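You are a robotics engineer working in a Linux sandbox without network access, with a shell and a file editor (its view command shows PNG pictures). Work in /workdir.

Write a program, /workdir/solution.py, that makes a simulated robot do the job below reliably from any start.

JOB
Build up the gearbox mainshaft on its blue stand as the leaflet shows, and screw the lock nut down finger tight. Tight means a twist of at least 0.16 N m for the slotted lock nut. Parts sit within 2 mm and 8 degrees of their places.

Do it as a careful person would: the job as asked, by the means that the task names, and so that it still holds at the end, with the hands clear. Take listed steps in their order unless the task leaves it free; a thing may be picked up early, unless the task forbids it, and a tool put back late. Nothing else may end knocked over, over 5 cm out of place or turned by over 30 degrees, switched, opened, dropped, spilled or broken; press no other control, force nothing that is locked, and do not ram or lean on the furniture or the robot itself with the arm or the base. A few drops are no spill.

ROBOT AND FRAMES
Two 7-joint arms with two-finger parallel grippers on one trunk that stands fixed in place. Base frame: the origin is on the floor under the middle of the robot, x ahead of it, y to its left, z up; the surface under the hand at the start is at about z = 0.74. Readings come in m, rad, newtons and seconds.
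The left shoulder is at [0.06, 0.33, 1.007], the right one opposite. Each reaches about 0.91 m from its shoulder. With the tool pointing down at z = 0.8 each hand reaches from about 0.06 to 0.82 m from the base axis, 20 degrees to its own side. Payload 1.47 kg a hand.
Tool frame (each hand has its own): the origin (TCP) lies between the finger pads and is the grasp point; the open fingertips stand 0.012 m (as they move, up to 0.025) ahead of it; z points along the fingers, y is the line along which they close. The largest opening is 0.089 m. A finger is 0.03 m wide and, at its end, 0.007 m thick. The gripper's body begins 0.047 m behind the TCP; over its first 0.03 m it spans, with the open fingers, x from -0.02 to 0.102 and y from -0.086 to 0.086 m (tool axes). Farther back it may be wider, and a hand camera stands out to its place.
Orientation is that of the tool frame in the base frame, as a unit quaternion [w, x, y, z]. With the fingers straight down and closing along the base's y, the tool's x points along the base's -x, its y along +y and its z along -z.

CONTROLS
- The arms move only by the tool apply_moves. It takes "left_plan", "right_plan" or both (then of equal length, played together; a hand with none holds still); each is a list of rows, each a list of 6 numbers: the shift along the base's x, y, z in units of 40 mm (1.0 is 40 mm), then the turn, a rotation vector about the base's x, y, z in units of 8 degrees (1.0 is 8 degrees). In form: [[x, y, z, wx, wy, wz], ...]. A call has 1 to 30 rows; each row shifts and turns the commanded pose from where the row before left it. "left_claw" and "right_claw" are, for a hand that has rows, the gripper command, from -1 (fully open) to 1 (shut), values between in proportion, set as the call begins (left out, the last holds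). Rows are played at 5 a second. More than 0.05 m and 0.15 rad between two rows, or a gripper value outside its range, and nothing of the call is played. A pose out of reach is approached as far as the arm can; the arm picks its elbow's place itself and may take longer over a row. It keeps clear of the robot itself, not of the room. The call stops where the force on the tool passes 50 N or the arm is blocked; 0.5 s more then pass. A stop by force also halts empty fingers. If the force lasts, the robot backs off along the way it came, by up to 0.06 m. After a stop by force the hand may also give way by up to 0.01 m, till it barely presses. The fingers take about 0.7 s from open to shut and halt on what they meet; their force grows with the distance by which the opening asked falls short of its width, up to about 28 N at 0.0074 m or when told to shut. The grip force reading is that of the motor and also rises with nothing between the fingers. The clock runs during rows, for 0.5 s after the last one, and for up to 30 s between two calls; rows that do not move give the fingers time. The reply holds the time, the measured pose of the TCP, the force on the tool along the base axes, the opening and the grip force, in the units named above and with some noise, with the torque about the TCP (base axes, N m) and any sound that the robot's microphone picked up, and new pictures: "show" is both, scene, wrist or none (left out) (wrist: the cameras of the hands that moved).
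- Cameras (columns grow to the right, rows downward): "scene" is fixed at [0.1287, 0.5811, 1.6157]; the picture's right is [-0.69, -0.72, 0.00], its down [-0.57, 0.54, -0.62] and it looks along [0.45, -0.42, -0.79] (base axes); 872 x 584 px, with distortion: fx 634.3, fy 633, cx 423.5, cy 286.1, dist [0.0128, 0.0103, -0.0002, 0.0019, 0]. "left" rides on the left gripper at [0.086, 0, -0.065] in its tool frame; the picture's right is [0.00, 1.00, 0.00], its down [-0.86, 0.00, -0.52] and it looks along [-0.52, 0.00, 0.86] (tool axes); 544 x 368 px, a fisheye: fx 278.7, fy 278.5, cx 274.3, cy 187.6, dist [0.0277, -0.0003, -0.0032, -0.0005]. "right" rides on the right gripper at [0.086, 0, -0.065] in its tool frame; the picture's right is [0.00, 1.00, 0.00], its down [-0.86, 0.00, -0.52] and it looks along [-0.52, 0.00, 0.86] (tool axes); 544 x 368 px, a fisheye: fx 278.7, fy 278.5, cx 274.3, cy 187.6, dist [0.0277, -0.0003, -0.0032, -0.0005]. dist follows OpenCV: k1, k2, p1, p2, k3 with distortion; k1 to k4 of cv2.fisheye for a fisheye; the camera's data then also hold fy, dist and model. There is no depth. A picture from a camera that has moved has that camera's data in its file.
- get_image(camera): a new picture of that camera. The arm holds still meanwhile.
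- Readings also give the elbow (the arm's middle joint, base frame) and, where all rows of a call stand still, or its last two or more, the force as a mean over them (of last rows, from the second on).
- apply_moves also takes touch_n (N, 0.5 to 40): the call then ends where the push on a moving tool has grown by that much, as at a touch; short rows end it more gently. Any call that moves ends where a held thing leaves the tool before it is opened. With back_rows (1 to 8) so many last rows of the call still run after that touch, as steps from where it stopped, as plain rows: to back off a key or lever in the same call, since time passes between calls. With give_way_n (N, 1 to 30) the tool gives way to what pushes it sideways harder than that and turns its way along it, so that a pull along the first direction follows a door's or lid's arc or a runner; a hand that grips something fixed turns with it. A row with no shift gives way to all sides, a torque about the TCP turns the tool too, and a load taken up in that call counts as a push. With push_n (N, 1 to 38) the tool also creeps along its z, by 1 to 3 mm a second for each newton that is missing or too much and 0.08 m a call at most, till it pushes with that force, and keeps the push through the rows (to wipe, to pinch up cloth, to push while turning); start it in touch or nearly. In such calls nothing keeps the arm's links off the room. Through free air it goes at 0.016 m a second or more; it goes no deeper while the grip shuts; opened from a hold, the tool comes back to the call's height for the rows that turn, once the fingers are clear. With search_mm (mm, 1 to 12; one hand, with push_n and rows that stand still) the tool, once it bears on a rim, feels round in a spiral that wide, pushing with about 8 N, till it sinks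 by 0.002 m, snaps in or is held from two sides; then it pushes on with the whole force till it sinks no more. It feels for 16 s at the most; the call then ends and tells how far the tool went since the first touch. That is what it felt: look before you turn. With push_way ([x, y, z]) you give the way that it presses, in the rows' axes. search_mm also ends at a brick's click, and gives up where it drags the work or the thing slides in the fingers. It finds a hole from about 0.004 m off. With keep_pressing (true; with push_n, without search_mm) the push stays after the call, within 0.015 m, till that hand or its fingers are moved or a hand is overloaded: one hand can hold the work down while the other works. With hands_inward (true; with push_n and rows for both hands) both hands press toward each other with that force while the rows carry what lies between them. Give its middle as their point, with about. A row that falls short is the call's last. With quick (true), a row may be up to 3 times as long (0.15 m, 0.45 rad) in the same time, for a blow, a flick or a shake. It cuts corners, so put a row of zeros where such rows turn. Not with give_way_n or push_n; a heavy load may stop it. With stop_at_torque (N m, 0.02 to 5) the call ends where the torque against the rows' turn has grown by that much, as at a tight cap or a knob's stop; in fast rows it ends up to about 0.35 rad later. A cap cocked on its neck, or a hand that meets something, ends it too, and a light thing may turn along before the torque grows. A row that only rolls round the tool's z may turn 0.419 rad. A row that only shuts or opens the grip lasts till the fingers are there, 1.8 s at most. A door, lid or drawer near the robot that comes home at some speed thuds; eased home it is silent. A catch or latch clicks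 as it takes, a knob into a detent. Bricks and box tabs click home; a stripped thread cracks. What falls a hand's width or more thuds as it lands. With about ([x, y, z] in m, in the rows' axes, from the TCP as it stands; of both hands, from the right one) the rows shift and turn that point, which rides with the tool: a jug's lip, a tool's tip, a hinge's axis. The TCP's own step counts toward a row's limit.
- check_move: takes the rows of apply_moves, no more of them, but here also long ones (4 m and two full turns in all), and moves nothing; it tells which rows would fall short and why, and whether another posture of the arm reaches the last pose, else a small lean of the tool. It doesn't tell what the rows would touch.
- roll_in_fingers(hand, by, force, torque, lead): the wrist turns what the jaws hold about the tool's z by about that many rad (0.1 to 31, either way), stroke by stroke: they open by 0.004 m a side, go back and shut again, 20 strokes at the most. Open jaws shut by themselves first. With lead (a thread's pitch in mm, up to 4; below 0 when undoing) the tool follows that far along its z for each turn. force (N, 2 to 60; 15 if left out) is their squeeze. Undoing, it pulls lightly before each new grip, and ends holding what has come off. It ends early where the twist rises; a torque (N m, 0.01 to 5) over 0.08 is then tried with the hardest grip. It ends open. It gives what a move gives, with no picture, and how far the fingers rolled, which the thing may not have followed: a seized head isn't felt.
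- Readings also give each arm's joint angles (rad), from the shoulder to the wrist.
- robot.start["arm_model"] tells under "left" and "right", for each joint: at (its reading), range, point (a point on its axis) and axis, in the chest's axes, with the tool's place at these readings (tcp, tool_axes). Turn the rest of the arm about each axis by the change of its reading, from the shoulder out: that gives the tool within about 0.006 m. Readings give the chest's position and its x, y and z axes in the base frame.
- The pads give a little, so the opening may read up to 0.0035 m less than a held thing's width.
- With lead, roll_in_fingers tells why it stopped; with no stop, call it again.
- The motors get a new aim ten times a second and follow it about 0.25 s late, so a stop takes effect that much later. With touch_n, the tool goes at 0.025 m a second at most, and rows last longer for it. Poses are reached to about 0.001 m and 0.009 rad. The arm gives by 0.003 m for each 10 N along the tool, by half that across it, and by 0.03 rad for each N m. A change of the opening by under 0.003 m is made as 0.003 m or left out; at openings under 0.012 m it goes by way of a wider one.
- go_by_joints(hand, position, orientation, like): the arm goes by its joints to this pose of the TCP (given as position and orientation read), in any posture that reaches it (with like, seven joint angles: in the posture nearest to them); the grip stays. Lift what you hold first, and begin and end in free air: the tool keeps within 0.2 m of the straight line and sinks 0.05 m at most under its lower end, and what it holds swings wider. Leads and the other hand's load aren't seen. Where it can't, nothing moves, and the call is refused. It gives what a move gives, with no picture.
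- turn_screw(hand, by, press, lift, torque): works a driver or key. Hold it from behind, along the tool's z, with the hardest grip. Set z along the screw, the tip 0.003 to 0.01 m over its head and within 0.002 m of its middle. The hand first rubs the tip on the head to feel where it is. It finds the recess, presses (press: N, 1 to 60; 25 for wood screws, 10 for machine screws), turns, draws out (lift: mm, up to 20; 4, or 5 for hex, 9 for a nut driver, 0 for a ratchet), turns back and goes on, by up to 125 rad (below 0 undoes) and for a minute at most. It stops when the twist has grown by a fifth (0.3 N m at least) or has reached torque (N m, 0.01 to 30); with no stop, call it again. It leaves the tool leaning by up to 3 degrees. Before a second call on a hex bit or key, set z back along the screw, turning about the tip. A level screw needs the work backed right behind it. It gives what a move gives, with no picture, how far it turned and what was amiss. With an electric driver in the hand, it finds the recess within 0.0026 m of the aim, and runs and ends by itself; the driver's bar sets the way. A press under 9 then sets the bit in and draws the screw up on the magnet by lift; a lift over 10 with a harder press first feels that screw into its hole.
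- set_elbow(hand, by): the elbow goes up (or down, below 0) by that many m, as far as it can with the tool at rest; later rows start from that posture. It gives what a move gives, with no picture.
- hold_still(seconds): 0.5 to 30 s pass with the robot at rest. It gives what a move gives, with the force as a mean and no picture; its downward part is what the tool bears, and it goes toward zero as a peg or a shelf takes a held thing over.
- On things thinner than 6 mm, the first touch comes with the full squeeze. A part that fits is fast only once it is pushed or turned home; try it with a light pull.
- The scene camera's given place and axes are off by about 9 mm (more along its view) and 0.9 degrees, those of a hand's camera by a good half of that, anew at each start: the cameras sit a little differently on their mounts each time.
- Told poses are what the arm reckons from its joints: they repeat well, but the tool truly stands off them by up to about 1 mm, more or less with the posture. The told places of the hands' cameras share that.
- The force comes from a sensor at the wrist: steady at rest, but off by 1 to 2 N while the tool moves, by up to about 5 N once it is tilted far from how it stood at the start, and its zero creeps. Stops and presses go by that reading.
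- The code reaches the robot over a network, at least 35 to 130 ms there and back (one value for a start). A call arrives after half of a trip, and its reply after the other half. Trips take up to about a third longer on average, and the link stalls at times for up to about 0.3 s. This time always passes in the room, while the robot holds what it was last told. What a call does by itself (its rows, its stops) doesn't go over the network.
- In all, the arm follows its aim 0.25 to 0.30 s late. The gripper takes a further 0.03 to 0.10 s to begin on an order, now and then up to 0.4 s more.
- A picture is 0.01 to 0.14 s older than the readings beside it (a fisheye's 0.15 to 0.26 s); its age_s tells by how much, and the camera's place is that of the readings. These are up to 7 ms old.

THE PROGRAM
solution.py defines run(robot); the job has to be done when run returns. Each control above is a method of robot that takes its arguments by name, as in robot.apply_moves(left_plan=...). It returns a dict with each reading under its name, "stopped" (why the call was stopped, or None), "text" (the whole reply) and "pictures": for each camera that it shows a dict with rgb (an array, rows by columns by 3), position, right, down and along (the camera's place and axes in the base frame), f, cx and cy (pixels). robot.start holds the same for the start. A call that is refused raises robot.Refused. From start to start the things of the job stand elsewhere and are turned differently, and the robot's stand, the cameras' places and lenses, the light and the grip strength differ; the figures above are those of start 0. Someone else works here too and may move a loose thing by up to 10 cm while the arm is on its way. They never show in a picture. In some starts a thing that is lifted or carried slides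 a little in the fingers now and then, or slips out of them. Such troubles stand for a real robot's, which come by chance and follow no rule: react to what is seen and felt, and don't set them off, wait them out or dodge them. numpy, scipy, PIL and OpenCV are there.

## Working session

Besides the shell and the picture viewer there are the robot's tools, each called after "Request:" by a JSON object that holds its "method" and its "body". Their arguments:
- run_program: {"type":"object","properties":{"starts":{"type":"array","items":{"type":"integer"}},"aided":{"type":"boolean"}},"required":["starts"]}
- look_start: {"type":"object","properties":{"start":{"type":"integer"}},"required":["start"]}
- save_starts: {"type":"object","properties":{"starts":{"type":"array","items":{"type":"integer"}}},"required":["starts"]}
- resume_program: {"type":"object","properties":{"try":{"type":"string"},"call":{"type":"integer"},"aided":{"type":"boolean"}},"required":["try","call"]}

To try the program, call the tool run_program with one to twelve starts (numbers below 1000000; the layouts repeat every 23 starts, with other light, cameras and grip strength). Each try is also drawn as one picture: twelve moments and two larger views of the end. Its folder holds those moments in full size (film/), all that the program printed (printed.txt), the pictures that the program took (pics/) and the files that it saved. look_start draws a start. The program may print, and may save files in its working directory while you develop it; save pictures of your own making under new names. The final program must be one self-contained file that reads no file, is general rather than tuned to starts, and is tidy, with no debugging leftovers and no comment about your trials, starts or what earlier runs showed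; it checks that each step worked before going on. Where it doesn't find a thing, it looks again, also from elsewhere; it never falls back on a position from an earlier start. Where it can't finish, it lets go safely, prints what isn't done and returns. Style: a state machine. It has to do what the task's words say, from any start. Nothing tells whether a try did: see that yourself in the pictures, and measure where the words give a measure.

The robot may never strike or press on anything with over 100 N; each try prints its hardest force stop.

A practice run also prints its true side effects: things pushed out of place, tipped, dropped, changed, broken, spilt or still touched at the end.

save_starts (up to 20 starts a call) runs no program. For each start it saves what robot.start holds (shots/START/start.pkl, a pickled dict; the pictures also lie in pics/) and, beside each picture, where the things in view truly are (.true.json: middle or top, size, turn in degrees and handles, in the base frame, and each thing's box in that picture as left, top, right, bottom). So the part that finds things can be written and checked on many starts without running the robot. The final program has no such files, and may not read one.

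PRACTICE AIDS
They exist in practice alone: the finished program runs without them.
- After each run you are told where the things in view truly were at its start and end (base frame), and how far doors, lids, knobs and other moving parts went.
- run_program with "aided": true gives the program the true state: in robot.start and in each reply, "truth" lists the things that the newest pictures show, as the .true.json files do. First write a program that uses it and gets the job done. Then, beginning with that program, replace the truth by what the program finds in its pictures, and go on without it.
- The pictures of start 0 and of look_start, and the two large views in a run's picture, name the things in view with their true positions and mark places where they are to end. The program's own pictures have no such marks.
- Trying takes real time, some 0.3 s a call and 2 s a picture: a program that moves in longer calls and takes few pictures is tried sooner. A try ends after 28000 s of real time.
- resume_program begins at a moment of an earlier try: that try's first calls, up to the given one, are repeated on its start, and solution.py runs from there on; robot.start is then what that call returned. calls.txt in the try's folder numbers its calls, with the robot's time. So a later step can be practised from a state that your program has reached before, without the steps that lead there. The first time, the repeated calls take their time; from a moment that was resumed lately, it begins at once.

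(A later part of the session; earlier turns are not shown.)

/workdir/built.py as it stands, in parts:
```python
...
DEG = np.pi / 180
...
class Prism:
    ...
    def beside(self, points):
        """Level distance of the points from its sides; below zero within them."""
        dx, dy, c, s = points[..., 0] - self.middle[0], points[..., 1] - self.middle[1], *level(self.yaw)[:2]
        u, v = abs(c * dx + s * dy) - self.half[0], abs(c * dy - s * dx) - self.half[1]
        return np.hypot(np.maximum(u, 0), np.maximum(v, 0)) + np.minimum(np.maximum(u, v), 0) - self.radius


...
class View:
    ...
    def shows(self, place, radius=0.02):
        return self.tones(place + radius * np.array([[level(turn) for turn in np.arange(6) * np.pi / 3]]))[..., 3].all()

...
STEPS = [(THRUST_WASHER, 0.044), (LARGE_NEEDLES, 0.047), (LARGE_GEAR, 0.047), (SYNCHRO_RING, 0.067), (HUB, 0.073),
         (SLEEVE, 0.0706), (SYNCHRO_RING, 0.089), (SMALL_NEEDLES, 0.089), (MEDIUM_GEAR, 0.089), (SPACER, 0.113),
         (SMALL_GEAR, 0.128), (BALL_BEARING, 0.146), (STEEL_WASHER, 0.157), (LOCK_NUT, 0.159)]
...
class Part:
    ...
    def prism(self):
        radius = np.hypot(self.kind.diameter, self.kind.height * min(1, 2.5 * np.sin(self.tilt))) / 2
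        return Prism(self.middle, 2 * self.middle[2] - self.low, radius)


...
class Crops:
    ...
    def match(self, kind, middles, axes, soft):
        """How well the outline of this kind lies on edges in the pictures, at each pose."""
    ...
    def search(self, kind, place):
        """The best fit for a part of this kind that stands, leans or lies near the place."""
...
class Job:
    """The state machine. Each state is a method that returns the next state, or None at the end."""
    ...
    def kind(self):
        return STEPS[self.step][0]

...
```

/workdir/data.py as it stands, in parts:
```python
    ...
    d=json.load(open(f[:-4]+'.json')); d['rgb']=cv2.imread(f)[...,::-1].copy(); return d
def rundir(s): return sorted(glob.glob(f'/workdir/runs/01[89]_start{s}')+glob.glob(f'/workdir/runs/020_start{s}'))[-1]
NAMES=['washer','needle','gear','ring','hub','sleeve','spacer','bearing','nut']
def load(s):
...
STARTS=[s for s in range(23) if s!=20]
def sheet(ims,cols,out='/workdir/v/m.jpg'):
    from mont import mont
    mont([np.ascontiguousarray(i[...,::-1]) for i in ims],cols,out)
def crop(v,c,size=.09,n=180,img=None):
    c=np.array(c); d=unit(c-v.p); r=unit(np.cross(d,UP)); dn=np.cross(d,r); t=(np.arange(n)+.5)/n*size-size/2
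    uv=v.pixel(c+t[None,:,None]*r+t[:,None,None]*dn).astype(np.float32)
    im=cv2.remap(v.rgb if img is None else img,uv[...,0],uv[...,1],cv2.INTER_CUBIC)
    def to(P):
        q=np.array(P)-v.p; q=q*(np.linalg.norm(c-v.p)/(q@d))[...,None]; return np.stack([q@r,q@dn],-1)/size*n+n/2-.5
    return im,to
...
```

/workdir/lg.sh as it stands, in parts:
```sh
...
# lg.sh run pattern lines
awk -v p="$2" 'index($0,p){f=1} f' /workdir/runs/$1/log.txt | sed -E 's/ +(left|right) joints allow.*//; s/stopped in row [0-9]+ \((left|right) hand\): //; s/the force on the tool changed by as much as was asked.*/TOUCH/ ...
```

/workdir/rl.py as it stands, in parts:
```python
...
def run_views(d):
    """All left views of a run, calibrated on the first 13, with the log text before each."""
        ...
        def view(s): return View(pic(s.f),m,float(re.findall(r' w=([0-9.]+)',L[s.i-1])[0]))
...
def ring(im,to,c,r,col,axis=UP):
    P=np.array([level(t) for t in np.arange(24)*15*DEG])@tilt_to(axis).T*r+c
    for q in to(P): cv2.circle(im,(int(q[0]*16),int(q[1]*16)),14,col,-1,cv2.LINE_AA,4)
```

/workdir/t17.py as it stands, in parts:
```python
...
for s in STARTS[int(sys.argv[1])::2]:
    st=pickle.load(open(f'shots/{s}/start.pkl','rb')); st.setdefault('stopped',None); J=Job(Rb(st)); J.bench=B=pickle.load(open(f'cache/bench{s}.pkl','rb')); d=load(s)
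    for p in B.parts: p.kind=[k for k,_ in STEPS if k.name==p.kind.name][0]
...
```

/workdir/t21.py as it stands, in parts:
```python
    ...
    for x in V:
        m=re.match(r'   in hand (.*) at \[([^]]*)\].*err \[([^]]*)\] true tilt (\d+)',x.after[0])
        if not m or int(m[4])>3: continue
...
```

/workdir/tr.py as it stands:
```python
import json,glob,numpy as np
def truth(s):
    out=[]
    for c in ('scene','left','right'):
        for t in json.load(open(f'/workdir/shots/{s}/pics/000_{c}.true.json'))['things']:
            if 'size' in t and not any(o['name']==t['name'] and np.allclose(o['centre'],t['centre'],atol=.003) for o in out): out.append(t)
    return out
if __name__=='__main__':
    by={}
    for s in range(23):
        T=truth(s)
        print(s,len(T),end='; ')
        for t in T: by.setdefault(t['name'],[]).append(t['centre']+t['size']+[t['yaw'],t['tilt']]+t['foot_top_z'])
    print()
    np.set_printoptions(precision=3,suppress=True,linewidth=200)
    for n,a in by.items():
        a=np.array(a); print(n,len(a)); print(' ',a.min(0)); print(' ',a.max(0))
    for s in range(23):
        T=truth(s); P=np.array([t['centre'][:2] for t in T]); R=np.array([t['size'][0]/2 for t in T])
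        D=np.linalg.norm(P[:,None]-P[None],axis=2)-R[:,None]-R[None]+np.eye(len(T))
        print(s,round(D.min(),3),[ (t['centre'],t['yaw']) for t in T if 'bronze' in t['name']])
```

View /workdir/start0/pics/000_scene.png

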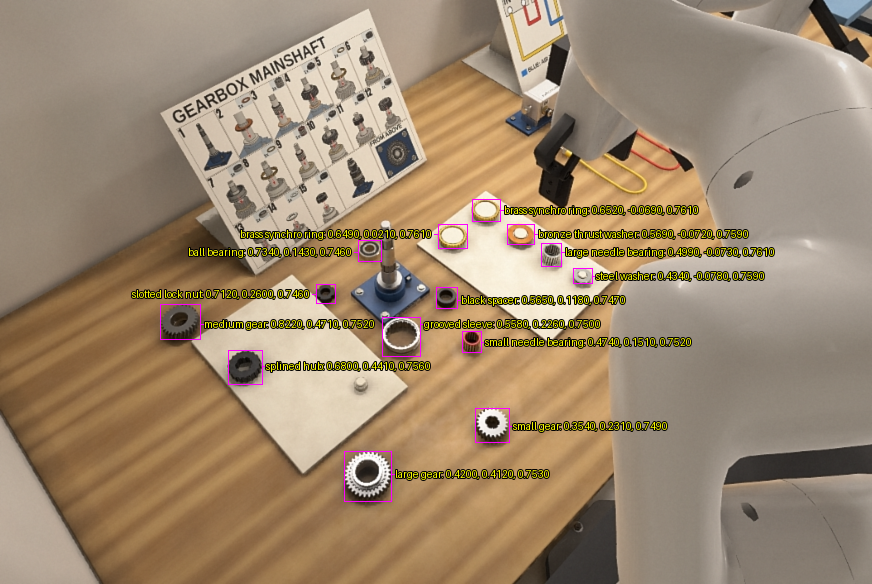

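```bash
cd /workdir; grep -E '^(==|!!|>>|   found|   measure|   grasp|   in hand)' runs/022_start3/log.txt | cut -c1-200 | head -50; echo; grep -E '^(!!|>>)' runs/022_start1/log.txt | cut -c1-160 | tail -22;  echo; grep -E '^(!!|>>)' runs/022_start2/log.txt | cut -c1-160 | tail -20; cat exp2.py
```

```text
== survey step 0 bronze thrust washer attempts 0 t=0 cpu=1 real=0
   found bronze thrust washer [ 0.6598 -0.0675  0.7577] 1 0.0
   found large needle bearing [0.4151 0.1334 0.7517] 1 0.47
   found large gear [0.7674 0.4735 0.7572] 10 0.36
   found brass synchro ring [ 0.7428 -0.0683  0.7586] 1 0.08
   found splined hub [0.4908 0.1941 0.7476] 2 0.36
   found grooved sleeve [0.7347 0.2043 0.7498] 1 0.28
   found brass synchro ring [0.7423 0.0223 0.7588] 2 0.1
   found small needle bearing [0.552  0.1986 0.7509] 1 0.48
   found medium gear [0.5863 0.5471 0.7513] 2 0.6
   found black spacer [ 0.7019 -0.1606  0.7467] 1 0.29
   found small gear [0.4729 0.2677 0.7548] 18 0.49
   found ball bearing [ 0.5534 -0.4844  0.7636] 34 -0.21
   found steel washer [ 0.585  -0.1068  0.7544] 10 0.02
   found slotted lock nut [0.6142 0.3476 0.752 ] 3 0.35
== gauge_shaft step 0 bronze thrust washer attempts 0 t=57 cpu=56 real=138
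>> PART ball bearing variant 3
== locate step 11 ball bearing attempts 0 t=108 cpu=56 real=167
!! locate: the camera cannot get near it
>> TROUBLE the camera cannot get near it
>> PART steel washer variant 3
== locate step 12 steel washer attempts 0 t=120 cpu=57 real=175
!! measure: it is not where it was seen
!! locate: it is not where it was seen
>> TROUBLE it is not where it was seen

>> from [0.7 0.4] foot [ 0.9  0.5 28. ] F [ 0.2 -0.2  0.3] True
>> from [-1.5 -0.9] foot [-1.  -0.4 28. ] F [0.2 0.  0.3] True
>> from [-0.2  0.4] foot [-0.3 -0.6 27.8] F [ 0.2 -0.2  0.3] True
>> last foot [ 0.1  0.3 28.2] F [ 0.2 -0.3  0.2] True
>> twist foot [ 0.4  0.  26.3] F [-1.4  0.2  5.9] False
>> twist foot [ 0.2 -0.2 25.3] F [-1.3 -0.1  7.6] False
>> twist foot [ 0.2 -0.5 24.4] F [-2.   0.5  6.5] False
>> twist foot [ 0.  -0.3 23.2] F [-3.2  0.6  7.7] False
>> twist foot [ 0.2 -0.1 22.1] F [-1.7  0.7  6.2] False
>> twist foot [ 0.4 -0.3 21.1] F [-2.5  0.6  6.4] False
>> twist foot [ 0.2 -0.2 20.1] F [-0.7  0.   5.6] False
>> twist foot [-0.  -0.4 19. ] F [-3.   0.7  6.8] False
>> twist foot [ 0.2 -0.  17.7] F [-1.1  0.   5.9] False
>> twist foot [ 0.2 -0.2 16.7] F [-2.8  0.8  6.6] False
>> twist foot [ 0.4 -0.  15.9] F [-1.2  0.2  5.6] False
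>> twist foot [ 0.  -0.5 15. ] F [-4.4  0.4  9.1] False
>> end TRUE (array([ 0.3, -0.6, 15. ]), 'tilt', 0, 'yaw', -154.0)
>> released TRUE (array([ 0.3, -0.6, 15. ]), 'tilt', 0, 'yaw', -154.0)
>> PART steel washer variant 1
>> last foot [-0.  -0.1 19.2] F [ 0.2 -0.4  0.5] True
>> end TRUE (array([ 0.3, -0.6, 19. ]), 'tilt', 0, 'yaw', -59.0)
>> released TRUE (array([ 0.3,  0.4, 16. ]), 'tilt', 0, 'yaw', -59.0)

>> PART ball bearing variant 2
>> TROUBLE the ball bearing slipped out of the fingers
>> PART steel washer variant 2
>> last foot [ 0.1 -0.2 17.4] F [0.  0.4 0. ] True
>> end TRUE (array([-0.4, -0.6, 18. ]), 'tilt', 0, 'yaw', -75.0)
>> released TRUE (array([-0.4, -0.6,  0. ]), 'tilt', 3, 'yaw', -66.0)
import os
from dev import *
def run(robot):
    spy=Spy(robot); instrument(spy); s=int(os.getcwd().split('start')[-1]); v=s%12
    J=Job(spy); h=J.left; J.survey(); J.gauge_shaft()
    def true(tag):
        h.look(); t=true_of(spy,J.kind.name,J.tip)
        say(tag,'TRUE',t and (((np.array(t['centre'])-J.on_axis(J.seat+J.kind.height/2))*1e3).round(1),'tilt',t['tilt'],'yaw',t['yaw']))
    def say(*a): log('>>',*a)
    def st(tag):
        held=h.held.moved(h.p,h.R)
        say(tag,'foot',((J.foot-J.on_axis(J.seat))*1e3).round(1),'tilt %.1f'%(held.tilt/DEG),'head %.1f'%((np.arctan2(h.R[1,1],h.R[0,1])-np.pi/2-J.heading+np.pi)/DEG%360-180),'F',h.force,(h.stopped or '')[-90:].replace('; the commanded pose is now the measured one',''))
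    def push(n,rows,turn=0,**k):
        h.play([[0,0,0,0,0,turn/8]]*rows,push_n=n,push_way=[0,0,-1],**({'about':(J.foot-h.p).tolist()} if turn else {}),**k); st(f'push {n} turn {turn*rows} {k}')
    for step in (4,5,10,11):
      try:
        J.step=step; say('PART',J.kind.name,'variant',v)
        J.locate(); assert J.pick()==J.thread
        h.travel(*upright(h.held,J.heading,J.tip+0.035*UP),J.room())
        h.settle(*upright(h.held,J.heading,J.tip+0.012*UP)); J.look_in_hand()
        h.settle(*upright(h.held,J.heading,J.tip+0.004*UP)); st('over')
        if step==11:
            J.lower(J.seat); st('touch')
            if v in (0,1,2): pass
            elif v in (3,4): 
                for n in (6,12,20,30): push(n,8)
            elif v in (5,6,7):
                for n in (6,12,20,30): push(n,8,give_way_n=2)
            elif v in (8,9):
                for n,t in ((6,2),(6,-2),(12,2),(12,-2),(20,2)): push(n,8,t)
            else:
                for n,t in ((6,2),(6,-2),(12,2),(12,-2),(20,2)): push(n,8,t,give_way_n=2)
        else:
            J.lower(J.seat+.002); st('touch'); true('touch')
            n=(4,8,14)[v%3]; k=({},{'give_way_n':2},{'give_way_n':1},{'stop_at_torque':.15})[v//3]
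            for _ in range(7):
                if J.foot[2]<J.seat+.008: break
                push(n,5,2,**k)
        true('end')
        h.grip(h.width+.005); true('released')
        h.grip(h.width+.012); say('excess',J.excess(J.tip[2]+J.kind.height)*1e3); true('felt'); J.withdraw()
      except Trouble as e:
        say('TROUBLE',e); J.clear_off(); h.grip(WIDEST)
    log(f'END t={spy.t:.0f} cpu={time.process_time():.0f} real={time.time()-T0:.0f}')
```

```bash
cd /workdir; python3 - <<'E'
from rl import *
import json
V,L=run_views('runs/022_start3')
print(len(V))
d=load(3)
for t in d['parts']: print(t['name'],t['centre'],t['tilt'])
for v in V[15:]: print(v.f,v.state)
ims=[]
for c in ([0.585,-0.1068,0.7544],[t for t in d['parts'] if t['name']=='ball bearing'][0]['centre']):
    vs=[v.view() for v in V]
    vs=sorted([v for v in vs if v.shows(np.array(c))],key=lambda v:np.linalg.norm(v.p-c))[:6]
    ims+=[crop(v,c)[0] for v in vs]
sheet(ims,6)
E
grep -B8 -A3 'slipped' runs/022_start2/log.txt | cut -c1-250 | head -20
```

```text
18
bronze thrust washer [0.66, -0.068, 0.759] 0
large needle bearing [0.416, 0.133, 0.753] 0
large gear [0.768, 0.474, 0.759] 10
brass synchro ring [0.743, 0.022, 0.761] 0
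splined hub [0.491, 0.194, 0.748] 0
grooved sleeve [0.735, 0.204, 0.75] 0
brass synchro ring [0.743, -0.068, 0.761] 0
small needle bearing [0.552, 0.198, 0.752] 0
medium gear [0.587, 0.548, 0.752] 0
black spacer [0.702, -0.161, 0.747] 0
small gear [0.472, 0.268, 0.756] 18
ball bearing [0.585, -0.104, 0.754] 0
steel washer [0.525, -0.068, 0.759] 0
slotted lock nut [0.615, 0.348, 0.754] 0
runs/022_start3/pics/079_left.png == locate step 11 ball bearing attempts 0 t=108 cpu=56 real=167
runs/022_start3/pics/086_left.png == locate step 12 steel washer attempts 0 t=120 cpu=57 real=175
runs/022_start3/pics/090_left.png == locate step 12 steel washer attempts 0 t=120 cpu=57 real=175
  #74 t=121.2 l apply_ {'left_claw': -0.26126126126126126, 'd': [0.0, 0.0, 0.0, 0.0, 0.0, 0.0], 'n': 1} -> p=[0.4401 0.1499 0.8251] w=0.0559 F=[-0.2  0.7 -0.2] T=[-0.08  0.    0.06] 
  #75 t=122.2 l go_by_ {} -> p=[0.4405 0.15   0.8248] w=0.0559 F=[-0.1  0.2 -0.1] T=[-0.02  0.02  0.02] 
  #76 t=123.2 l apply_ {'d': [0.2, -0.2, -25.0, -0.1, -0.1, -0.1], 'n': 2} -> p=[0.4411 0.1491 0.8004] w=0.0559 F=[0.1 0.  0.3] T=[ 0.03 -0.01  0.  ] 
  #77 t=124.0 l apply_ {'d': [-0.3, 0.5, -0.4, -0.0, -0.1, -0.0], 'n': 1} -> p=[0.441  0.1498 0.7996] w=0.0559 F=[-0.3  0.4  0.1] T=[-0.02 -0.02  0.05] 
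  #78 t=125.9 l apply_ {'touch_n': 5, 'd': [-0.3, 0.0, -29.8, -0.1, -0.1, -0.1], 'n': 6} -> p=[0.4407 0.1505 0.7691] w=0.0559 F=[-0.1  0.2  0.1] T=[0.   0.   0.03] 
  #79 t=127.5 l apply_ {'left_claw': 1.0, 'd': [0.0, 0.0, 0.0, 0.0, 0.0, 0.0], 'n': 1} -> p=[0.4407 0.1504 0.7692] w=0.0400 F=[0.  0.  0.3] T=[ 0.02 -0.04  0.03] 
  #80 t=129.5 l apply_ {'d': [0.0, -0.0, 55.0, 0.0, 0.0, 0.0], 'n': 7} -> p=[0.4405 0.1504 0.8252] w=0.0400 F=[-0.2  0.6 -0.7] T=[-0.05 -0.02  0.05] 
  #81 t=131.2 l go_by_ {} -> p=[0.4403 0.15   0.856 ] w=0.0000 F=[ 0.1  0.  -0.1] T=[ 0.    0.02 -0.01] stopped (left hand): the held thing left the tool; the commanded pose is now the measured one stopped (left hand)=the held thing left the tool; th
>> TROUBLE the ball bearing slipped out of the fingers
  #82 t=132.3 l apply_ {'left_claw': 0.7297297297297297, 'd': [0.0, 0.0, 0.0, 0.0, 0.0, 0.0], 'n': 1} -> p=[0.4403 0.15   0.856 ] w=0.0120 F=[-0.1  0.2  0.1] T=[0.   0.   0.01] 
  #83 t=133.7 l apply_ {'left_claw': -1.0, 'd': [0.0, 0.0, 0.0, 0.0, 0.0, 0.0], 'n': 1} -> p=[0.4403 0.15   0.856 ] w=0.0888 F=[0.1 0.2 0.1] T=[ 0.    0.02 -0.01] 
>> PART steel washer variant 2
```

View /workdir/v/m.jpg

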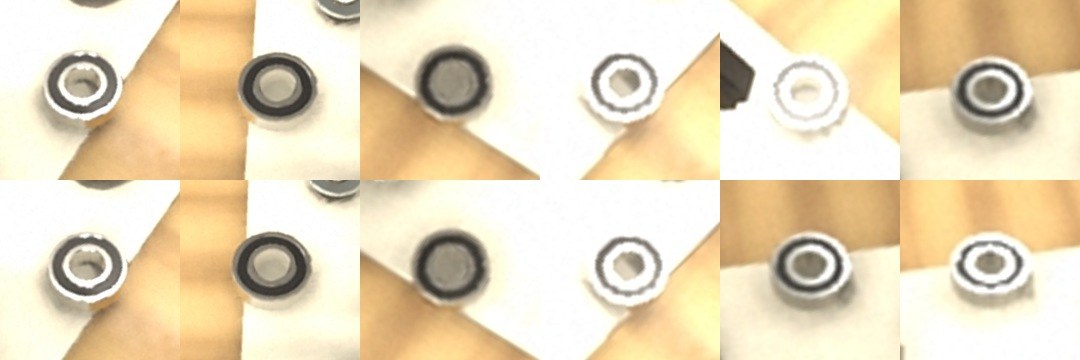

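```bash
cd /workdir; grep -h '   in hand' runs/02*/log.txt | sed -E 's/   in hand //; s/ at \[.*\| err/ /; s/yaw.*//' | awk '{printf "%s; ", $0} END{print ""}' | sed -E 's/ +/ /g; s/true tilt/t/g' | cut -c1-3500; python3 - <<'E'
from data import *
for s in STARTS:
    d=load(s); B=pickle.load(open(f'cache/bench{s}.pkl','rb')); o=[]
    for t in d['parts']:
        if any(n in t['name'] for n in ('washer','ring')) and 'bearing' not in t['name']:
            b=min(B.boards,key=lambda b:b.beside(np.array(t['centre']))); c=np.array(t['centre'][:2])-b.middle; y=b.yaw
            o.append((t['name'][:3],B.boards.index(b),round((c[0]*np.cos(y)+c[1]*np.sin(y))*1e3),round((c[1]*np.cos(y)-c[0]*np.sin(y))*1e3),round(t['centre'][2]*1e3)))
    print(s,[round(b.yaw/DEG) for b in B.boards],*sorted(o))
E
```

```text
bronze thrust washer [0.2 1.2 0. ] t 0 ; large needle bearing [0.5 0. 0.1] t 0 ; large gear [ 0.2 -0.3 0.7] t 0 ; brass synchro ring [-0.1 0.3 0.2] t 0 ; splined hub [-0.2 0.8 -0.5] t 0 ; grooved sleeve [ 0.4 2.9 -1.2] t 0 ; brass synchro ring [ 0.4 1.3 -2.3] t 6 ; small needle bearing [0.4 0.8 0.4] t 0 ; medium gear [0.3 0.2 2.5] t 1 ; black spacer [ 0. 1.5 -1.3] t 0 ; small gear [-0.4 0.3 0.5] t 0 ; ball bearing [-0.4 -0.3 -0.1] t 0 ; ball bearing [-0.2 0.4 0. ] t 0 ; ball bearing [-0.7 -0.1 0.5] t 1 ; ball bearing [-0.4 0.1 0. ] t 0 ; ball bearing [ 0.1 0.7 -0.7] t 3 ; ball bearing [-0.4 1.1 0.9] t 3 ; ball bearing [-0.6 1. 2. ] t 3 ; ball bearing [-1. 0.8 0.9] t 3 ; ball bearing [-0.7 1.1 1. ] t 3 ; bronze thrust washer [ 0. 0.2 -0.6] t 0 ; large needle bearing [-0.2 -1. 0.6] t 1 ; large gear [-0.1 -1.7 0.1] t 1 ; brass synchro ring [ 0.4 0.5 -0.3] t 3 ; splined hub [-1. -1.8 -2.1] t 0 ; grooved sleeve [-1.1 -1.4 -0.6] t 2 ; splined hub [0.3 0.1 0.1] t 0 ; grooved sleeve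 [-1. 1.1 -8.7] t 0 ; small gear [-0.1 0.7 0.1] t 0 ; splined hub [-0.9 0.7 -0.4] t 0 ; grooved sleeve [ 0.3 0.7 -0.2] t 2 ; ball bearing [ 0.2 0.1 -0.1] t 1 ; splined hub [ 0.2 1. -0.3] t 0 ; grooved sleeve [-0.7 1.8 -4.7] t 0 ; small gear [ 0.2 0.2 -0.3] t 1 ; ball bearing [ 0.8 0.2 -0.7] t 0 ; splined hub [0.5 2.5 0.1] t 1 ; grooved sleeve [-0.2 -0.6 0.1] t 1 ; small gear [-0.5 0.5 0.8] t 1 ; ball bearing [-0.5 0.8 0.8] t 2 ; splined hub [0. 2.2 0.6] t 0 ; small gear [-0.8 0.8 -0.5] t 0 ; ball bearing [-0.6 0.9 -0.2] t 0 ; splined hub [-0.1 -0.3 -1. ] t 1 ; grooved sleeve [-0.9 -1.2 -8.4] t 0 ; small gear [ 0.2 -0.1 -0.6] t 0 ; ball bearing [ 0.1 -0.4 -0.1] t 0 ; splined hub [-0.5 0.7 0.4] t 0 ; grooved sleeve [-0.8 -0.8 1.1] t 1 ; splined hub [ 1.1 -0.6 0. ] t 0 ; grooved sleeve [ 1. -0.3 0.1] t 1 ; small gear [-0. 1.4 -0.5] t 0 ; splined hub [1. 0.4 0.5] t 0 ; grooved sleeve [ 0.1 -1.4 -0.1] t 0 ; small gear [ 0. -2.2 0.3] t 9 ; splined hub [ 0. 0.7 -0.3] t 0 ; grooved sleeve [-0.5 1.6 -9.3] t 3 ; small gear [-0.8 0.5 0.1] t 0 ; ball bearing [-0.5 0.6 -0.1] t 1 ; splined hub [-0.7 -0.6 0.3] t 0 ; grooved sleeve [-0.6 -1. 0.6] t 0 ; small gear [ 0.1 0.3 -0.6] t 1 ; ball bearing [-0.5 -0.4 0. ] t 0 ; ball bearing [-0.8 0.8 0. ] t 0 ; ball bearing [-0.3 0.5 -0.6] t 0 ; steel washer [-0.5 0.7 0.2] t 0 ; steel washer [-0.5 0.6 0.2] t 0 ; steel washer [ 0.4 -0.4 -0. ] t 0 ; steel washer [ 0.4 -0.4 -0.1] t 0 ; ball bearing [-0.7 0.3 0.3] t 0 ; ball bearing [-0.5 -0.1 0.5] t 0 ; steel washer [-0.3 0.2 0.3] t 1 ; steel washer [-0.3 0.2 0.3] t 1 ; Traceback (most recent call last):
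  File "<stdin>", line 3, in <module>
  File "/workdir/data.py", line 10, in load
    d=rundir(s); fs=sorted(glob.glob(d+'/pics/*left.png'))[1:]; log=json.load(open(d+'/log.json')); del fs[13]; assert len(fs)==len(log)
                                                                              ~~~~^^^^^^^^^^^^^^^
FileNotFoundError: [Errno 2] No such file or directory: '/workdir/runs/020_start0/log.json'
```

```bash
cd /workdir; for s in 2 5 8; do echo "--$s"; grep -E '^(>>|!!)' runs/021_start$s/log.txt | awk '/PART ball/{exit} {print}' | sed -E "s/tilt [0-9.]+ head/h/; s/stopped in row.*//; s/\{.*\}//; s/ +/ /g; s/array//" | cut -c4-120; done | grep -v -E '^(over|released|felt)' | head -90; grep -B4 'out of reach' runs/021_start6/log.txt | cut -c1-420 | head -8
```

```text
--2
PART splined hub variant 2
touch foot [-0.2 -1. 72.3] h -179.7 F [-0.2 0.4 -1.7] as was asked; the commanded pose now lies on the row's line, as
touch TRUE (([-0.5, -1.7, 73. ]), 'tilt', 6, 'yaw', -93.0)
push 14 turn 10 foot [ 0.4 0.5 52.1] h -169.6 F [ 3.8 0.3 -0.6] 
push 14 turn 10 foot [ 0.4 0.7 35.3] h -159.6 F [ 3.8 0.9 -1.5] 
push 14 turn 10 foot [ 0.3 0.5 17.4] h -149.6 F [ 2.9 1. -0.9] 
push 14 turn 10 foot [0.5 0.1 5.9] h -140.4 F [3.1 1.9 0.6] 
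end TRUE (([ 0.5, -0.7, 5. ]), 'tilt', 0, 'yaw', -58.0)
excess 0.0129780532652779
PART grooved sleeve variant 2
touch foot [ 0.1 -0.3 10.8] h 180.0 F [0.2 0.5 0. ] as was asked; the commanded pose now lies on the row's line, as f
touch TRUE (([ 0.5, -1.7, 15.9]), 'tilt', 1, 'yaw', -163.0)
push 14 turn 10 foot [ 1.2 -0.3 10.7] h -170.4 F [-3.7 1.1 12.3] 
push 14 turn 10 foot [-0.7 1.7 -3.4] h -161.5 F [-5.1 5.1 7.4] 
end TRUE (([ 0.5, -0.7, 1.9]), 'tilt', 0, 'yaw', -147.0)
excess -4.356254056479103
PART small gear variant 2
touch foot [ 0.5 -0.2 17.5] h 179.6 F [ 1.3 0.1 -0.2] as was asked; the commanded pose now lies on the row's line, as
touch TRUE (([ 0.5, 0.3, 18. ]), 'tilt', 1, 'yaw', -79.0)
push 14 turn 10 foot [ 0.8 -0.9 14. ] h -170.5 F [-1.3 0.6 9. ] 
push 14 turn 10 foot [ 0.4 -0.6 3.8] h -160.2 F [ 3.7 -1. -2.7] 
end TRUE (([ 0.5, -0.7, 7. ]), 'tilt', 1, 'yaw', -60.0)
excess 0.11734570824262214
--5
PART splined hub variant 5
touch foot [ 0.9 -1.7 70.5] h 180.0 F [ 1.8 -3. -0.3] as was asked; the commanded pose now lies on the row's line, as
touch TRUE (([ 0.5, -1.1, 71. ]), 'tilt', 1, 'yaw', 13.0)
push 14 turn 10 foot [ 1. -1.9 50.3] h -170.5 F [ 0.3 -2.5 -1.9] 
push 14 turn 10 foot [ 1.3 -1.8 29.2] h -160.0 F [-0.5 -1.4 -0.8] 
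push 14 turn 10 foot [ 1.4 -1.8 15.6] h -150.3 F [-6. 1.6 10.7] 
push 14 turn 10 foot [ 1. -1.5 11.4] h -140.0 F [-0.7 -0.2 8.8] 
push 14 turn 10 foot [ 1.6 -2.1 -3.3] h -130.9 F [0.3 0.6 4.3] 
end TRUE (([ 0.5, -2.1, 0. ]), 'tilt', 0, 'yaw', 62.0)
excess -0.03712198589667093
PART grooved sleeve variant 5
touch foot [ 0.8 -1.7 10.7] h 180.0 F [ 3.2 -2.6 -1.2] as was asked; the commanded pose now lies on the row's line, a
touch TRUE (([ 0.5, -1.1, 10.9]), 'tilt', 2, 'yaw', 9.0)
push 14 turn 10 foot [ 1.2 -0.8 -7. ] h -170.5 F [ 1.4 -0.7 0.8] 
end TRUE (([ 0.5, -2.1, -7.1]), 'tilt', 0, 'yaw', 13.0)
excess -5.039845321267333
PART small gear variant 5
touch foot [ 0.8 -0.6 17.5] h -179.8 F [ 0.2 -0.7 0.9] as was asked; the commanded pose now lies on the row's line, a
touch TRUE (([ 0.5, -2.1, 18. ]), 'tilt', 1, 'yaw', -104.0)
push 14 turn 10 foot [ 0.9 0.2 17.5] h -170.4 F [-1.9 -0.5 11.4] 
push 14 turn 10 foot [ 0.9 -0. 17.5] h -160.4 F [-3.7 -0.2 11.5] 
push 14 turn 10 foot [ 0.3 -0.5 16.7] h -150.1 F [-1.9 -1.3 9.7] 
push 14 turn 10 foot [ 0.4 -1. 14.4] h -139.8 F [-0.5 -1.1 10.7] 
push 14 turn 10 foot [-0.4 -0. -1.9] h -130.0 F [-1. 0.1 3. ] 
end TRUE (([ 0.5, -2.1, 0. ]), 'tilt', 0, 'yaw', -58.0)
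excess 0.20062752790250826
--8
PART splined hub variant 8
touch foot [ 0.2 -0.2 14.3] h -180.0 F [ 0.6 -2.1 0.1] as was asked; the commanded pose now lies on the row's line, a
touch TRUE (([ 0.4, 0.1, 14. ]), 'tilt', 0, 'yaw', 113.0)
push 14 turn 10 foot [ 0.1 -0.1 4.7] h -171.1 F [-0.4 -1. 2.9] 
end TRUE (([0.4, 0.1, 5. ]), 'tilt', 0, 'yaw', 122.0)
excess 0.074345941329379
PART grooved sleeve variant 8
touch foot [ 0.2 0.3 16.1] h 180.0 F [ 0.2 -1.6 -0.2] as was asked; the commanded pose now lies on the row's line, as
touch TRUE (([ 0.4, 1.1, 15.9]), 'tilt', 0, 'yaw', -2.0)
push 14 turn 10 foot [ 1.5 0.6 15.7] h -170.5 F [-1.1 -1.3 11.6] 
push 14 turn 10 foot [ 0.8 -1.8 2.8] h -161.8 F [-2.6 -2.4 8.4] 
end TRUE (([0.4, 0.1, 2.9]), 'tilt', 0, 'yaw', 13.0)
excess -6.21507746777783
PART small gear variant 8
touch foot [-0.1 -0.4 17.6] h 180.0 F [ 0.9 -1.2 -0.5] as was asked; the commanded pose now lies on the row's line, a
touch TRUE (([ 0.4, 0.1, 18. ]), 'tilt', 0, 'yaw', -26.0)
push 14 turn 10 foot [ 0.7 -0.1 16.9] h -169.7 F [-1.1 -1.9 11.7] 
push 14 turn 10 foot [ 0.6 0.2 14.3] h -159.8 F [-1.4 -1. 11.6] 
push 14 turn 10 foot [0.2 0.5 0. ] h -151.0 F [-4.7 0.2 7.6] 
end TRUE (([0.4, 0.1, 2. ]), 'tilt', 0, 'yaw', 2.0)
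excess 0.22507482288236513
  #103 image left (pic 22)
>> released TRUE (array([ 0.6, -0.7,  0. ]), 'tilt', 0, 'yaw', -179.0)
  #104 t=157.7 l apply_ {'left_claw': -0.5045045045045045, 'd': [0.0, 0.0, 0.0, 0.0, 0.0, 0.0], 'n': 1} -> p=[0.6378 0.0792 0.8628] w=0.0668 F=[0.1 0.3 0.3] T=[-0.01  0.04 -0.03] 
  #105 t=159.7 l apply_ {'d': [0.0, 0.0, 101.1, 0.0, 0.0, 0.0], 'n': 7} -> p=[0.638  0.0794 0.964 ] w=0.0668 F=[ 0.2  0.1 -0.4] T=[-0.04 -0.01 -0.02] 
  #106 t=162.0 l apply_ {'d': [4.1, 13.7, -3.2, -13.5, -6.3, -70.0], 'n': 18} -> p=[0.6399 0.0853 0.962 ] w=0.0668 F=[0.3 0.2 0. ] T=[-0.01  0.03 -0.05]  left hand out of reach, approached as far as the arm can=row 8 (row 8: joint 7 at its end (1 is at the shoulder); short by 0.001 m and 0.07 rad)
>> TROUBLE a move fell short: out of reach
--
  #159 image left (pic 29)
```

```bash
cd /workdir; sed -i "s#+glob.glob(f'/workdir/runs/020_start{s}'))#)#" data.py; python3 - <<'E'
from data import *
for s in STARTS:
    d=load(s); B=pickle.load(open(f'cache/bench{s}.pkl','rb')); o=[]
    for t in d['parts']:
        if any(n in t['name'] for n in ('washer','synchro')):
            b=min(B.boards,key=lambda b:b.beside(np.array(t['centre']))); c=np.array(t['centre'][:2])-b.middle; y=b.yaw
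            o.append((t['name'][:3],B.boards.index(b),round((c[0]*np.cos(y)+c[1]*np.sin(y))*1e3),round((c[1]*np.cos(y)-c[0]*np.sin(y))*1e3),round(t['centre'][2]*1e3)))
    if s<9: print(s,[round(b.yaw/DEG) for b in B.boards],*sorted(o))
    else: print(s,[z[-1] for z in sorted(o)],end='; ')
    print('   tilted:',[(t['name'][:12],t['tilt']) for t in d['parts'] if t['tilt']>4])
E
```

```text
0 [-1, 2] ('bra', 1, 108, -45, 761) ('bra', 1, 109, 45, 761) ('bro', 1, 25, -45, 759) ('ste', 1, -110, -45, 759)
   tilted: []
1 [6, -9] ('bra', 1, 108, -46, 761) ('bra', 1, 109, 44, 761) ('bro', 1, 25, -46, 759) ('ste', 1, -110, -46, 759)
   tilted: [('large needle', 20), ('slotted lock', 21)]
2 [0, -10] ('bra', 1, 106, -45, 761) ('bra', 1, 106, 46, 761) ('bro', 1, 23, -44, 759) ('ste', 1, -112, -44, 759)
   tilted: [('grooved slee', 11), ('black spacer', 17)]
3 [0, 0] ('bra', 1, 109, -44, 761) ('bra', 1, 110, 46, 761) ('bro', 1, 26, -44, 759) ('ste', 1, -109, -43, 759)
   tilted: [('large gear', 10), ('small gear', 18)]
4 [0, -2] ('bra', 1, 106, -46, 761) ('bra', 1, 107, 44, 761) ('bro', 1, 23, -45, 759) ('ste', 1, -112, -43, 759)
   tilted: [('splined hub', 13)]
5 [-1, 0] ('bra', 1, 109, -47, 761) ('bra', 1, 109, 43, 761) ('bro', 1, 26, -47, 759) ('ste', 1, -109, -47, 759)
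   tilted: [('grooved slee', 10)]
6 [-1, -2] ('bra', 1, 107, 45, 761) ('bra', 1, 108, -45, 761) ('bro', 1, 25, -45, 759) ('ste', 1, -110, -46, 759)
   tilted: [('small gear', 17)]
7 [11, 3] ('bra', 1, 107, -46, 761) ('bra', 1, 107, 44, 761) ('bro', 1, 24, -45, 759) ('ste', 1, -111, -44, 759)
   tilted: [('large needle', 17), ('large gear', 9), ('grooved slee', 13)]
8 [-2, 0] ('bra', 1, 108, -46, 761) ('bra', 1, 108, 44, 761) ('bro', 1, 25, -46, 759) ('ste', 1, -110, -46, 759)
   tilted: []
9 [761, 761, 759, 759];    tilted: []
10 [761, 761, 759, 759];    tilted: [('medium gear', 16)]
11 [761, 761, 759, 759];    tilted: [('large needle', 90), ('small needle', 22)]
12 [761, 761, 759, 759];    tilted: [('large needle', 21), ('splined hub', 12)]
13 [761, 761, 759, 759];    tilted: [('small needle', 90), ('medium gear', 13), ('black spacer', 19), ('slotted lock', 16)]
14 [761, 761, 759, 759];    tilted: [('medium gear', 15)]
15 [761, 761, 759, 759];    tilted: [('black spacer', 21), ('small gear', 15)]
16 [761, 761, 759, 759];    tilted: [('large gear', 10), ('slotted lock', 20)]
17 [761, 761, 759, 759];    tilted: [('ball bearing', 20)]
18 [761, 761, 759, 759];    tilted: [('black spacer', 18), ('slotted lock', 26)]
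19 [761, 761, 759, 759];    tilted: []
21 [761, 761, 759, 759];    tilted: [('grooved slee', 12)]
22 [761, 761, 759, 759];    tilted: []
```

```bash
cd /workdir; python3 - <<'E'
from data import *
class Rb:
    def __init__(s,st): s.start=st
ims=[]
for s,nm in ((11,'large needle'),(13,'small needle')):
    st=pickle.load(open(f'shots/{s}/start.pkl','rb')); st.setdefault('stopped',None); J=Job(Rb(st)); J.bench=B=pickle.load(open(f'cache/bench{s}.pkl','rb')); d=load(s)
    for p in B.parts: p.kind=[k for k,_ in STEPS if k.name==p.kind.name][0]
    J.tip=np.array([*B.plate.middle,.9165]); J.step=1 if s==11 else 7
    part=[p for p in B.parts if p.kind is J.kind][0]; t=[t for t in d['parts'] if nm in t['name']][0]
    print(s,part.middle,part.axis,part.score,t['centre'],t['yaw'],'tip',J.tip,'board',[b.beside(part.middle) for b in B.boards],'plate',B.plate.beside(part.middle))
    print(sorted((round(float(p.prism().beside(part.middle)),3),p.kind.name) for p in B.parts)[:4],sorted(round(float(c.beside(part.middle)),3) for c in B.clutter)[:3])
    vs=t['views']+sorted([v for v in d['survey'] if v.shows(part.middle)],key=lambda v:np.linalg.norm(v.p-part.middle))[:3]
    for v in vs[:5]:
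        im,to=crop(v,part.middle,.14,216); ring(im,to,part.foot,part.kind.diameter/2,(255,0,0),part.axis); ims.append(im)
sheet(ims,5)
E
```

```text
11 [0.564 0.06  0.757] [ 0.988 -0.035  0.15 ] -0.2187368710893756 [0.564, 0.061, 0.756] -94.0 tip [0.639 0.077 0.916] board [np.float64(0.08172609574980935), np.float64(0.08600990819333426)] plate 0.032235987461957
[(-0.021, 'large needle bearing'), (0.027, 'black spacer'), (0.062, 'small needle bearing'), (0.084, 'small gear')] [0.081, 0.106, 0.138]Traceback (most recent call last):
  File "<stdin>", line 14, in <module>
NameError: name 'ring' is not defined. Did you mean: 'print'?
```

View /workdir/v/m.jpg

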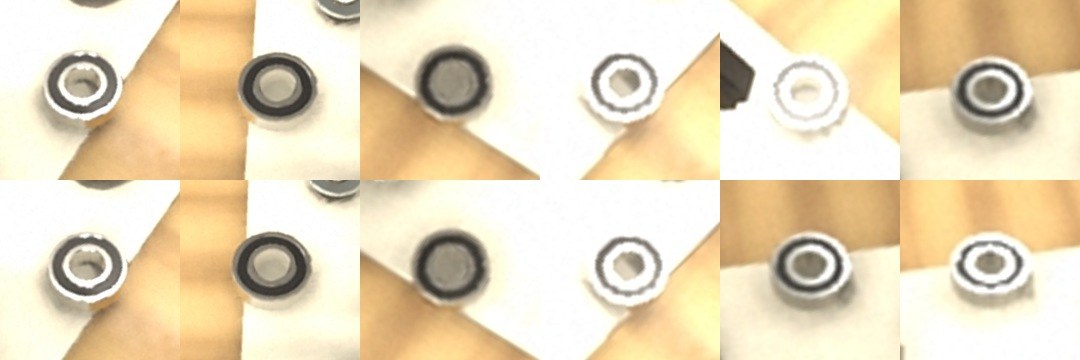

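```bash
cd /workdir; cat > t22.py <<'E'
from rl import *
class Rb:
    def __init__(s,st): s.start=st
def job(s):
    st=pickle.load(open(f'shots/{s}/start.pkl','rb')); st.setdefault('stopped',None); J=Job(Rb(st)); J.bench=B=pickle.load(open(f'cache/bench{s}.pkl','rb'))
    for p in B.parts: p.kind=[k for k,_ in STEPS if k.name==p.kind.name][0]
    J.tip=np.array([*B.plate.middle,.9165]); return J
if __name__=='__main__':
  ims=[]
  for s,nm in ((11,'large needle'),(13,'small needle')):
    J=job(s); B=J.bench; d=load(s); J.step=1 if s==11 else 7
    part=[p for p in B.parts if p.kind is J.kind][0]; t=[t for t in d['parts'] if nm in t['name']][0]
    print(s,part.middle,part.axis,part.score,t['centre'],t['yaw'],'tip',J.tip,'board',[b.beside(part.middle) for b in B.boards],'plate',B.plate.beside(part.middle))
    print(sorted((round(float(p.prism().beside(part.middle)),3),p.kind.name) for p in B.parts)[:4],sorted(round(float(c.beside(part.middle)),3) for c in B.clutter)[:3])
    vs=t['views']+sorted([v for v in d['survey'] if v.shows(part.middle)],key=lambda v:np.linalg.norm(v.p-part.middle))[:3]
    for v in vs[:5]:
        im,to=crop(v,part.middle,.14,216); ring(im,to,part.foot,part.kind.diameter/2,(255,0,0),part.axis); ims.append(im)
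  sheet(ims,5)
E
python3 t22.py
```

```text
11 [0.564 0.06  0.757] [ 0.988 -0.035  0.15 ] -0.2187368710893756 [0.564, 0.061, 0.756] -94.0 tip [0.639 0.077 0.916] board [np.float64(0.08172609574980935), np.float64(0.08600990819333426)] plate 0.032235987461957
[(-0.021, 'large needle bearing'), (0.027, 'black spacer'), (0.062, 'small needle bearing'), (0.084, 'small gear')] [0.081, 0.106, 0.138]
13 [0.713 0.255 0.753] [1.    0.028 0.011] -0.027121704146659376 [0.713, 0.255, 0.754] 93.0 tip [0.639 0.227 0.916] board [np.float64(0.0713922583344121), np.float64(0.18362940187707183)] plate 0.03094823271212501
[(-0.018, 'small needle bearing'), (0.154, 'medium gear'), (0.182, 'large gear'), (0.209, 'brass synchro ring')] [0.205, 0.266, 0.31]
```

View /workdir/v/m.jpg

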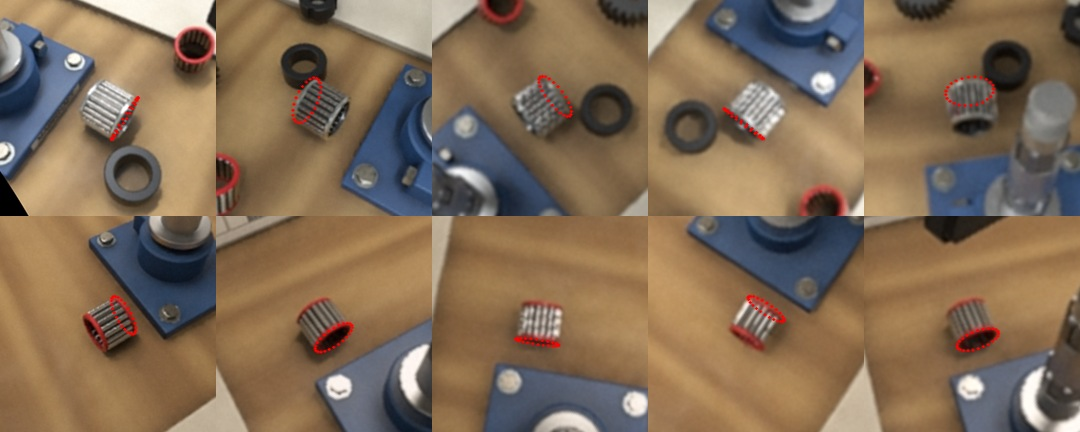

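```bash
cd /workdir; for s in 8 33 10 47; do echo "--$s"; grep -E '^(>>|!!)' runs/021_start$s/log.txt | awk '/PART ball/{f=1} f' | sed -E "s/ head -?[0-9.]+//; s/stopped in row.*//; s/as was asked.*//; s/ +/ /g; s/array//" | cut -c4-120; done | grep -v -E '^(over|released|PART)'; grep -h 'foot over seat\|^== thread\|push_n' runs/020_start0/log.txt | cut -c1-120 | sed -E 's/attempts.*//; s/ +/ /g; s/\{.*search.*/SEARCH/' | tr '\n' ';' | cut -c1-1500
```

```text
--8
touch foot [ 0.6 -0.3 27.9] tilt 0.0 F [ 1.2 -1.7 -2.1] 
push 6 turn 16 {} foot [ 0.4 0.4 26.7] tilt 0.3 F [0.1 0.1 5.1] 
push 6 turn -16 {} foot [ 0.4 0.1 26.4] tilt 0.2 F [-2.2 -0.3 5.5] 
push 12 turn 16 {} foot [ 0.5 0.4 25. ] tilt 0.5 F [-3.4 0.2 11.8] 
push 12 turn -16 {} foot [ 0.2 0.1 24.1] tilt 0.2 F [-4.2 -0.2 10.3] 
push 20 turn 16 {} foot [ 0.7 0.1 20.9] tilt 0.5 F [-5.4 0.4 17.6] 
end TRUE (([ 1.4, 0.1, 21. ]), 'tilt', 3, 'yaw', 38.0)
excess 21.06128721283884
felt TRUE (([ 1.4, 0.1, 21. ]), 'tilt', 3, 'yaw', 38.0)
--33
touch foot [ 0.7 0.7 28.3] tilt 0.3 F [ 1.9 -0.5 -1.9] 
push 6 turn 16 {} foot [ 1.4 0.7 25. ] tilt 0.6 F [1.4 0.2 5.3] 
push 6 turn -16 {} foot [ 0.9 1. 23.8] tilt 0.1 F [1.2 0.7 4.2] 
push 12 turn 16 {} foot [ 1.6 0.4 21.5] tilt 0.7 F [ 0.8 0.2 10.2] 
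push 12 turn -16 {} foot [ 1.6 0.5 19.6] tilt 0.4 F [-0.4 0.4 10. ] 
push 20 turn 16 {} foot [ 1.8 1.2 15.8] tilt 0.7 F [-2.7 2.1 16.7] 
end TRUE (([ 2.4, 0.4, 18. ]), 'tilt', 5, 'yaw', -50.0)
excess 18.3626596271409
felt TRUE (([ 2.4, 0.4, 18. ]), 'tilt', 5, 'yaw', -50.0)
--10
--47
measure: it is not where it was seen
locate: it is not where it was seen
TROUBLE it is not where it was seen
== thread step 0 bronze thrust washer ; #104 t=167.8 l apply_ SEARCH; foot over seat 21.1;== thread step 1 large needle bearing ; foot over seat 10.3;== thread step 2 large gear ; foot over seat 16.6;== thread step 3 brass synchro ring ; foot over seat -0.1;== thread step 4 splined hub ; foot over seat 12.6;== thread step 5 grooved sleeve ; #361 t=481.0 l apply_ SEARCH; foot over seat 11.5;== thread step 6 brass synchro ring ; foot over seat 6.6;== thread step 7 small needle bearing ; #444 t=585.5 l apply_ SEARCH; foot over seat 0.9;== thread step 8 medium gear ; foot over seat 2.4;== thread step 9 black spacer ; #541 t=709.7 l apply_ SEARCH; foot over seat -1.7;== thread step 10 small gear ; foot over seat 15.7;== thread step 11 ball bearing ; #675 t=868.8 l apply_ SEARCH; foot over seat 26.9; #686 t=886.3 l apply_ SEARCH; foot over seat 27.2; #699 t=905.4 l apply_ SEARCH; foot over seat 26.8;== thread step 11 ball bearing ; #744 t=970.5 l apply_ SEARCH; #746 t=988.1 l apply_ SEARCH; foot over seat 24.7; #768 t=1025.6 l apply_ SEARCH; #770 t=1043.8 l apply_ SEARCH; foot over seat 21.2; #792 t=1069.9 l apply_ SEARCH; foot over seat 23.8; #814 t=1107.1 l apply_ SEARCH; foot over seat 23.1; #835 t=1144.2 l apply_ SEARCH; #837 t=1162.4 l apply_ SEARCH; foot over seat 20.5; #859 t=1194.0 l apply_ SEARCH; foot over seat 20.2;
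```

```bash
cd /workdir; python3 - <<'E'
import glob,re,collections
W=collections.defaultdict(list)
for f in sorted(glob.glob('runs/02*/log.txt')):
    k=None
    for l in open(f):
        m=re.match(r'== pick step \d+ (.*) attempts',l)
        if m: k=m[1]
        if k and "'left_claw': 1.0" in l: W[k].append(round(float(re.search(r' w=([0-9.]+)',l)[1])*1e3,1)); k=None
for k,v in W.items(): print(k,sorted(v))
E
grep -h -i 'roll' runs/01[2-7]*/printed.txt | cut -c1-300 | head -8
```

```text
bronze thrust washer [47.5, 47.6]
large needle bearing [31.6, 31.9]
large gear [64.3, 64.4]
brass synchro ring [50.7, 50.8, 51.2]
splined hub [49.6, 49.9, 49.9, 49.9, 49.9, 49.9, 49.9, 50.0, 50.0, 50.0, 50.0, 50.1, 50.1]
grooved sleeve [59.2, 59.3, 59.5, 59.6, 59.6, 59.6, 59.6, 59.7, 59.9, 60.0, 60.0, 60.0]
small needle bearing [27.1]
medium gear [58.8]
black spacer [33.6]
small gear [45.2, 45.6, 46.0, 46.0, 46.2, 46.4, 46.4, 46.7, 46.8, 46.8]
ball bearing [39.1, 39.2, 39.2, 39.3, 39.3, 39.6, 39.6, 39.6, 39.6, 39.6, 39.8, 40.0, 40.0, 40.0]
steel washer [31.2, 31.6, 31.9]
{'stopped': None, 't': 93.7, 'stops so far': '3, the hardest at 77 N', 'fingers rolled': 6.283, 'strokes': 3, 'pictures': {}}
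{'stopped': None, 't': 155.3, 'stops so far': '3, the hardest at 77 N', 'fingers rolled': 17.104, 'strokes': 6, 'pictures': {}}
{'stopped': None, 't': 215.5, 'stops so far': '3, the hardest at 77 N', 'fingers rolled': 15.708, 'strokes': 6, 'pictures': {}}
{'stopped': 'the twist at the wrist rose to the torque asked for', 't': 260.0, 'stops so far': '3, the hardest at 77 N', 'fingers rolled': 6.336, 'strokes': 5, 'pictures': {}}
```

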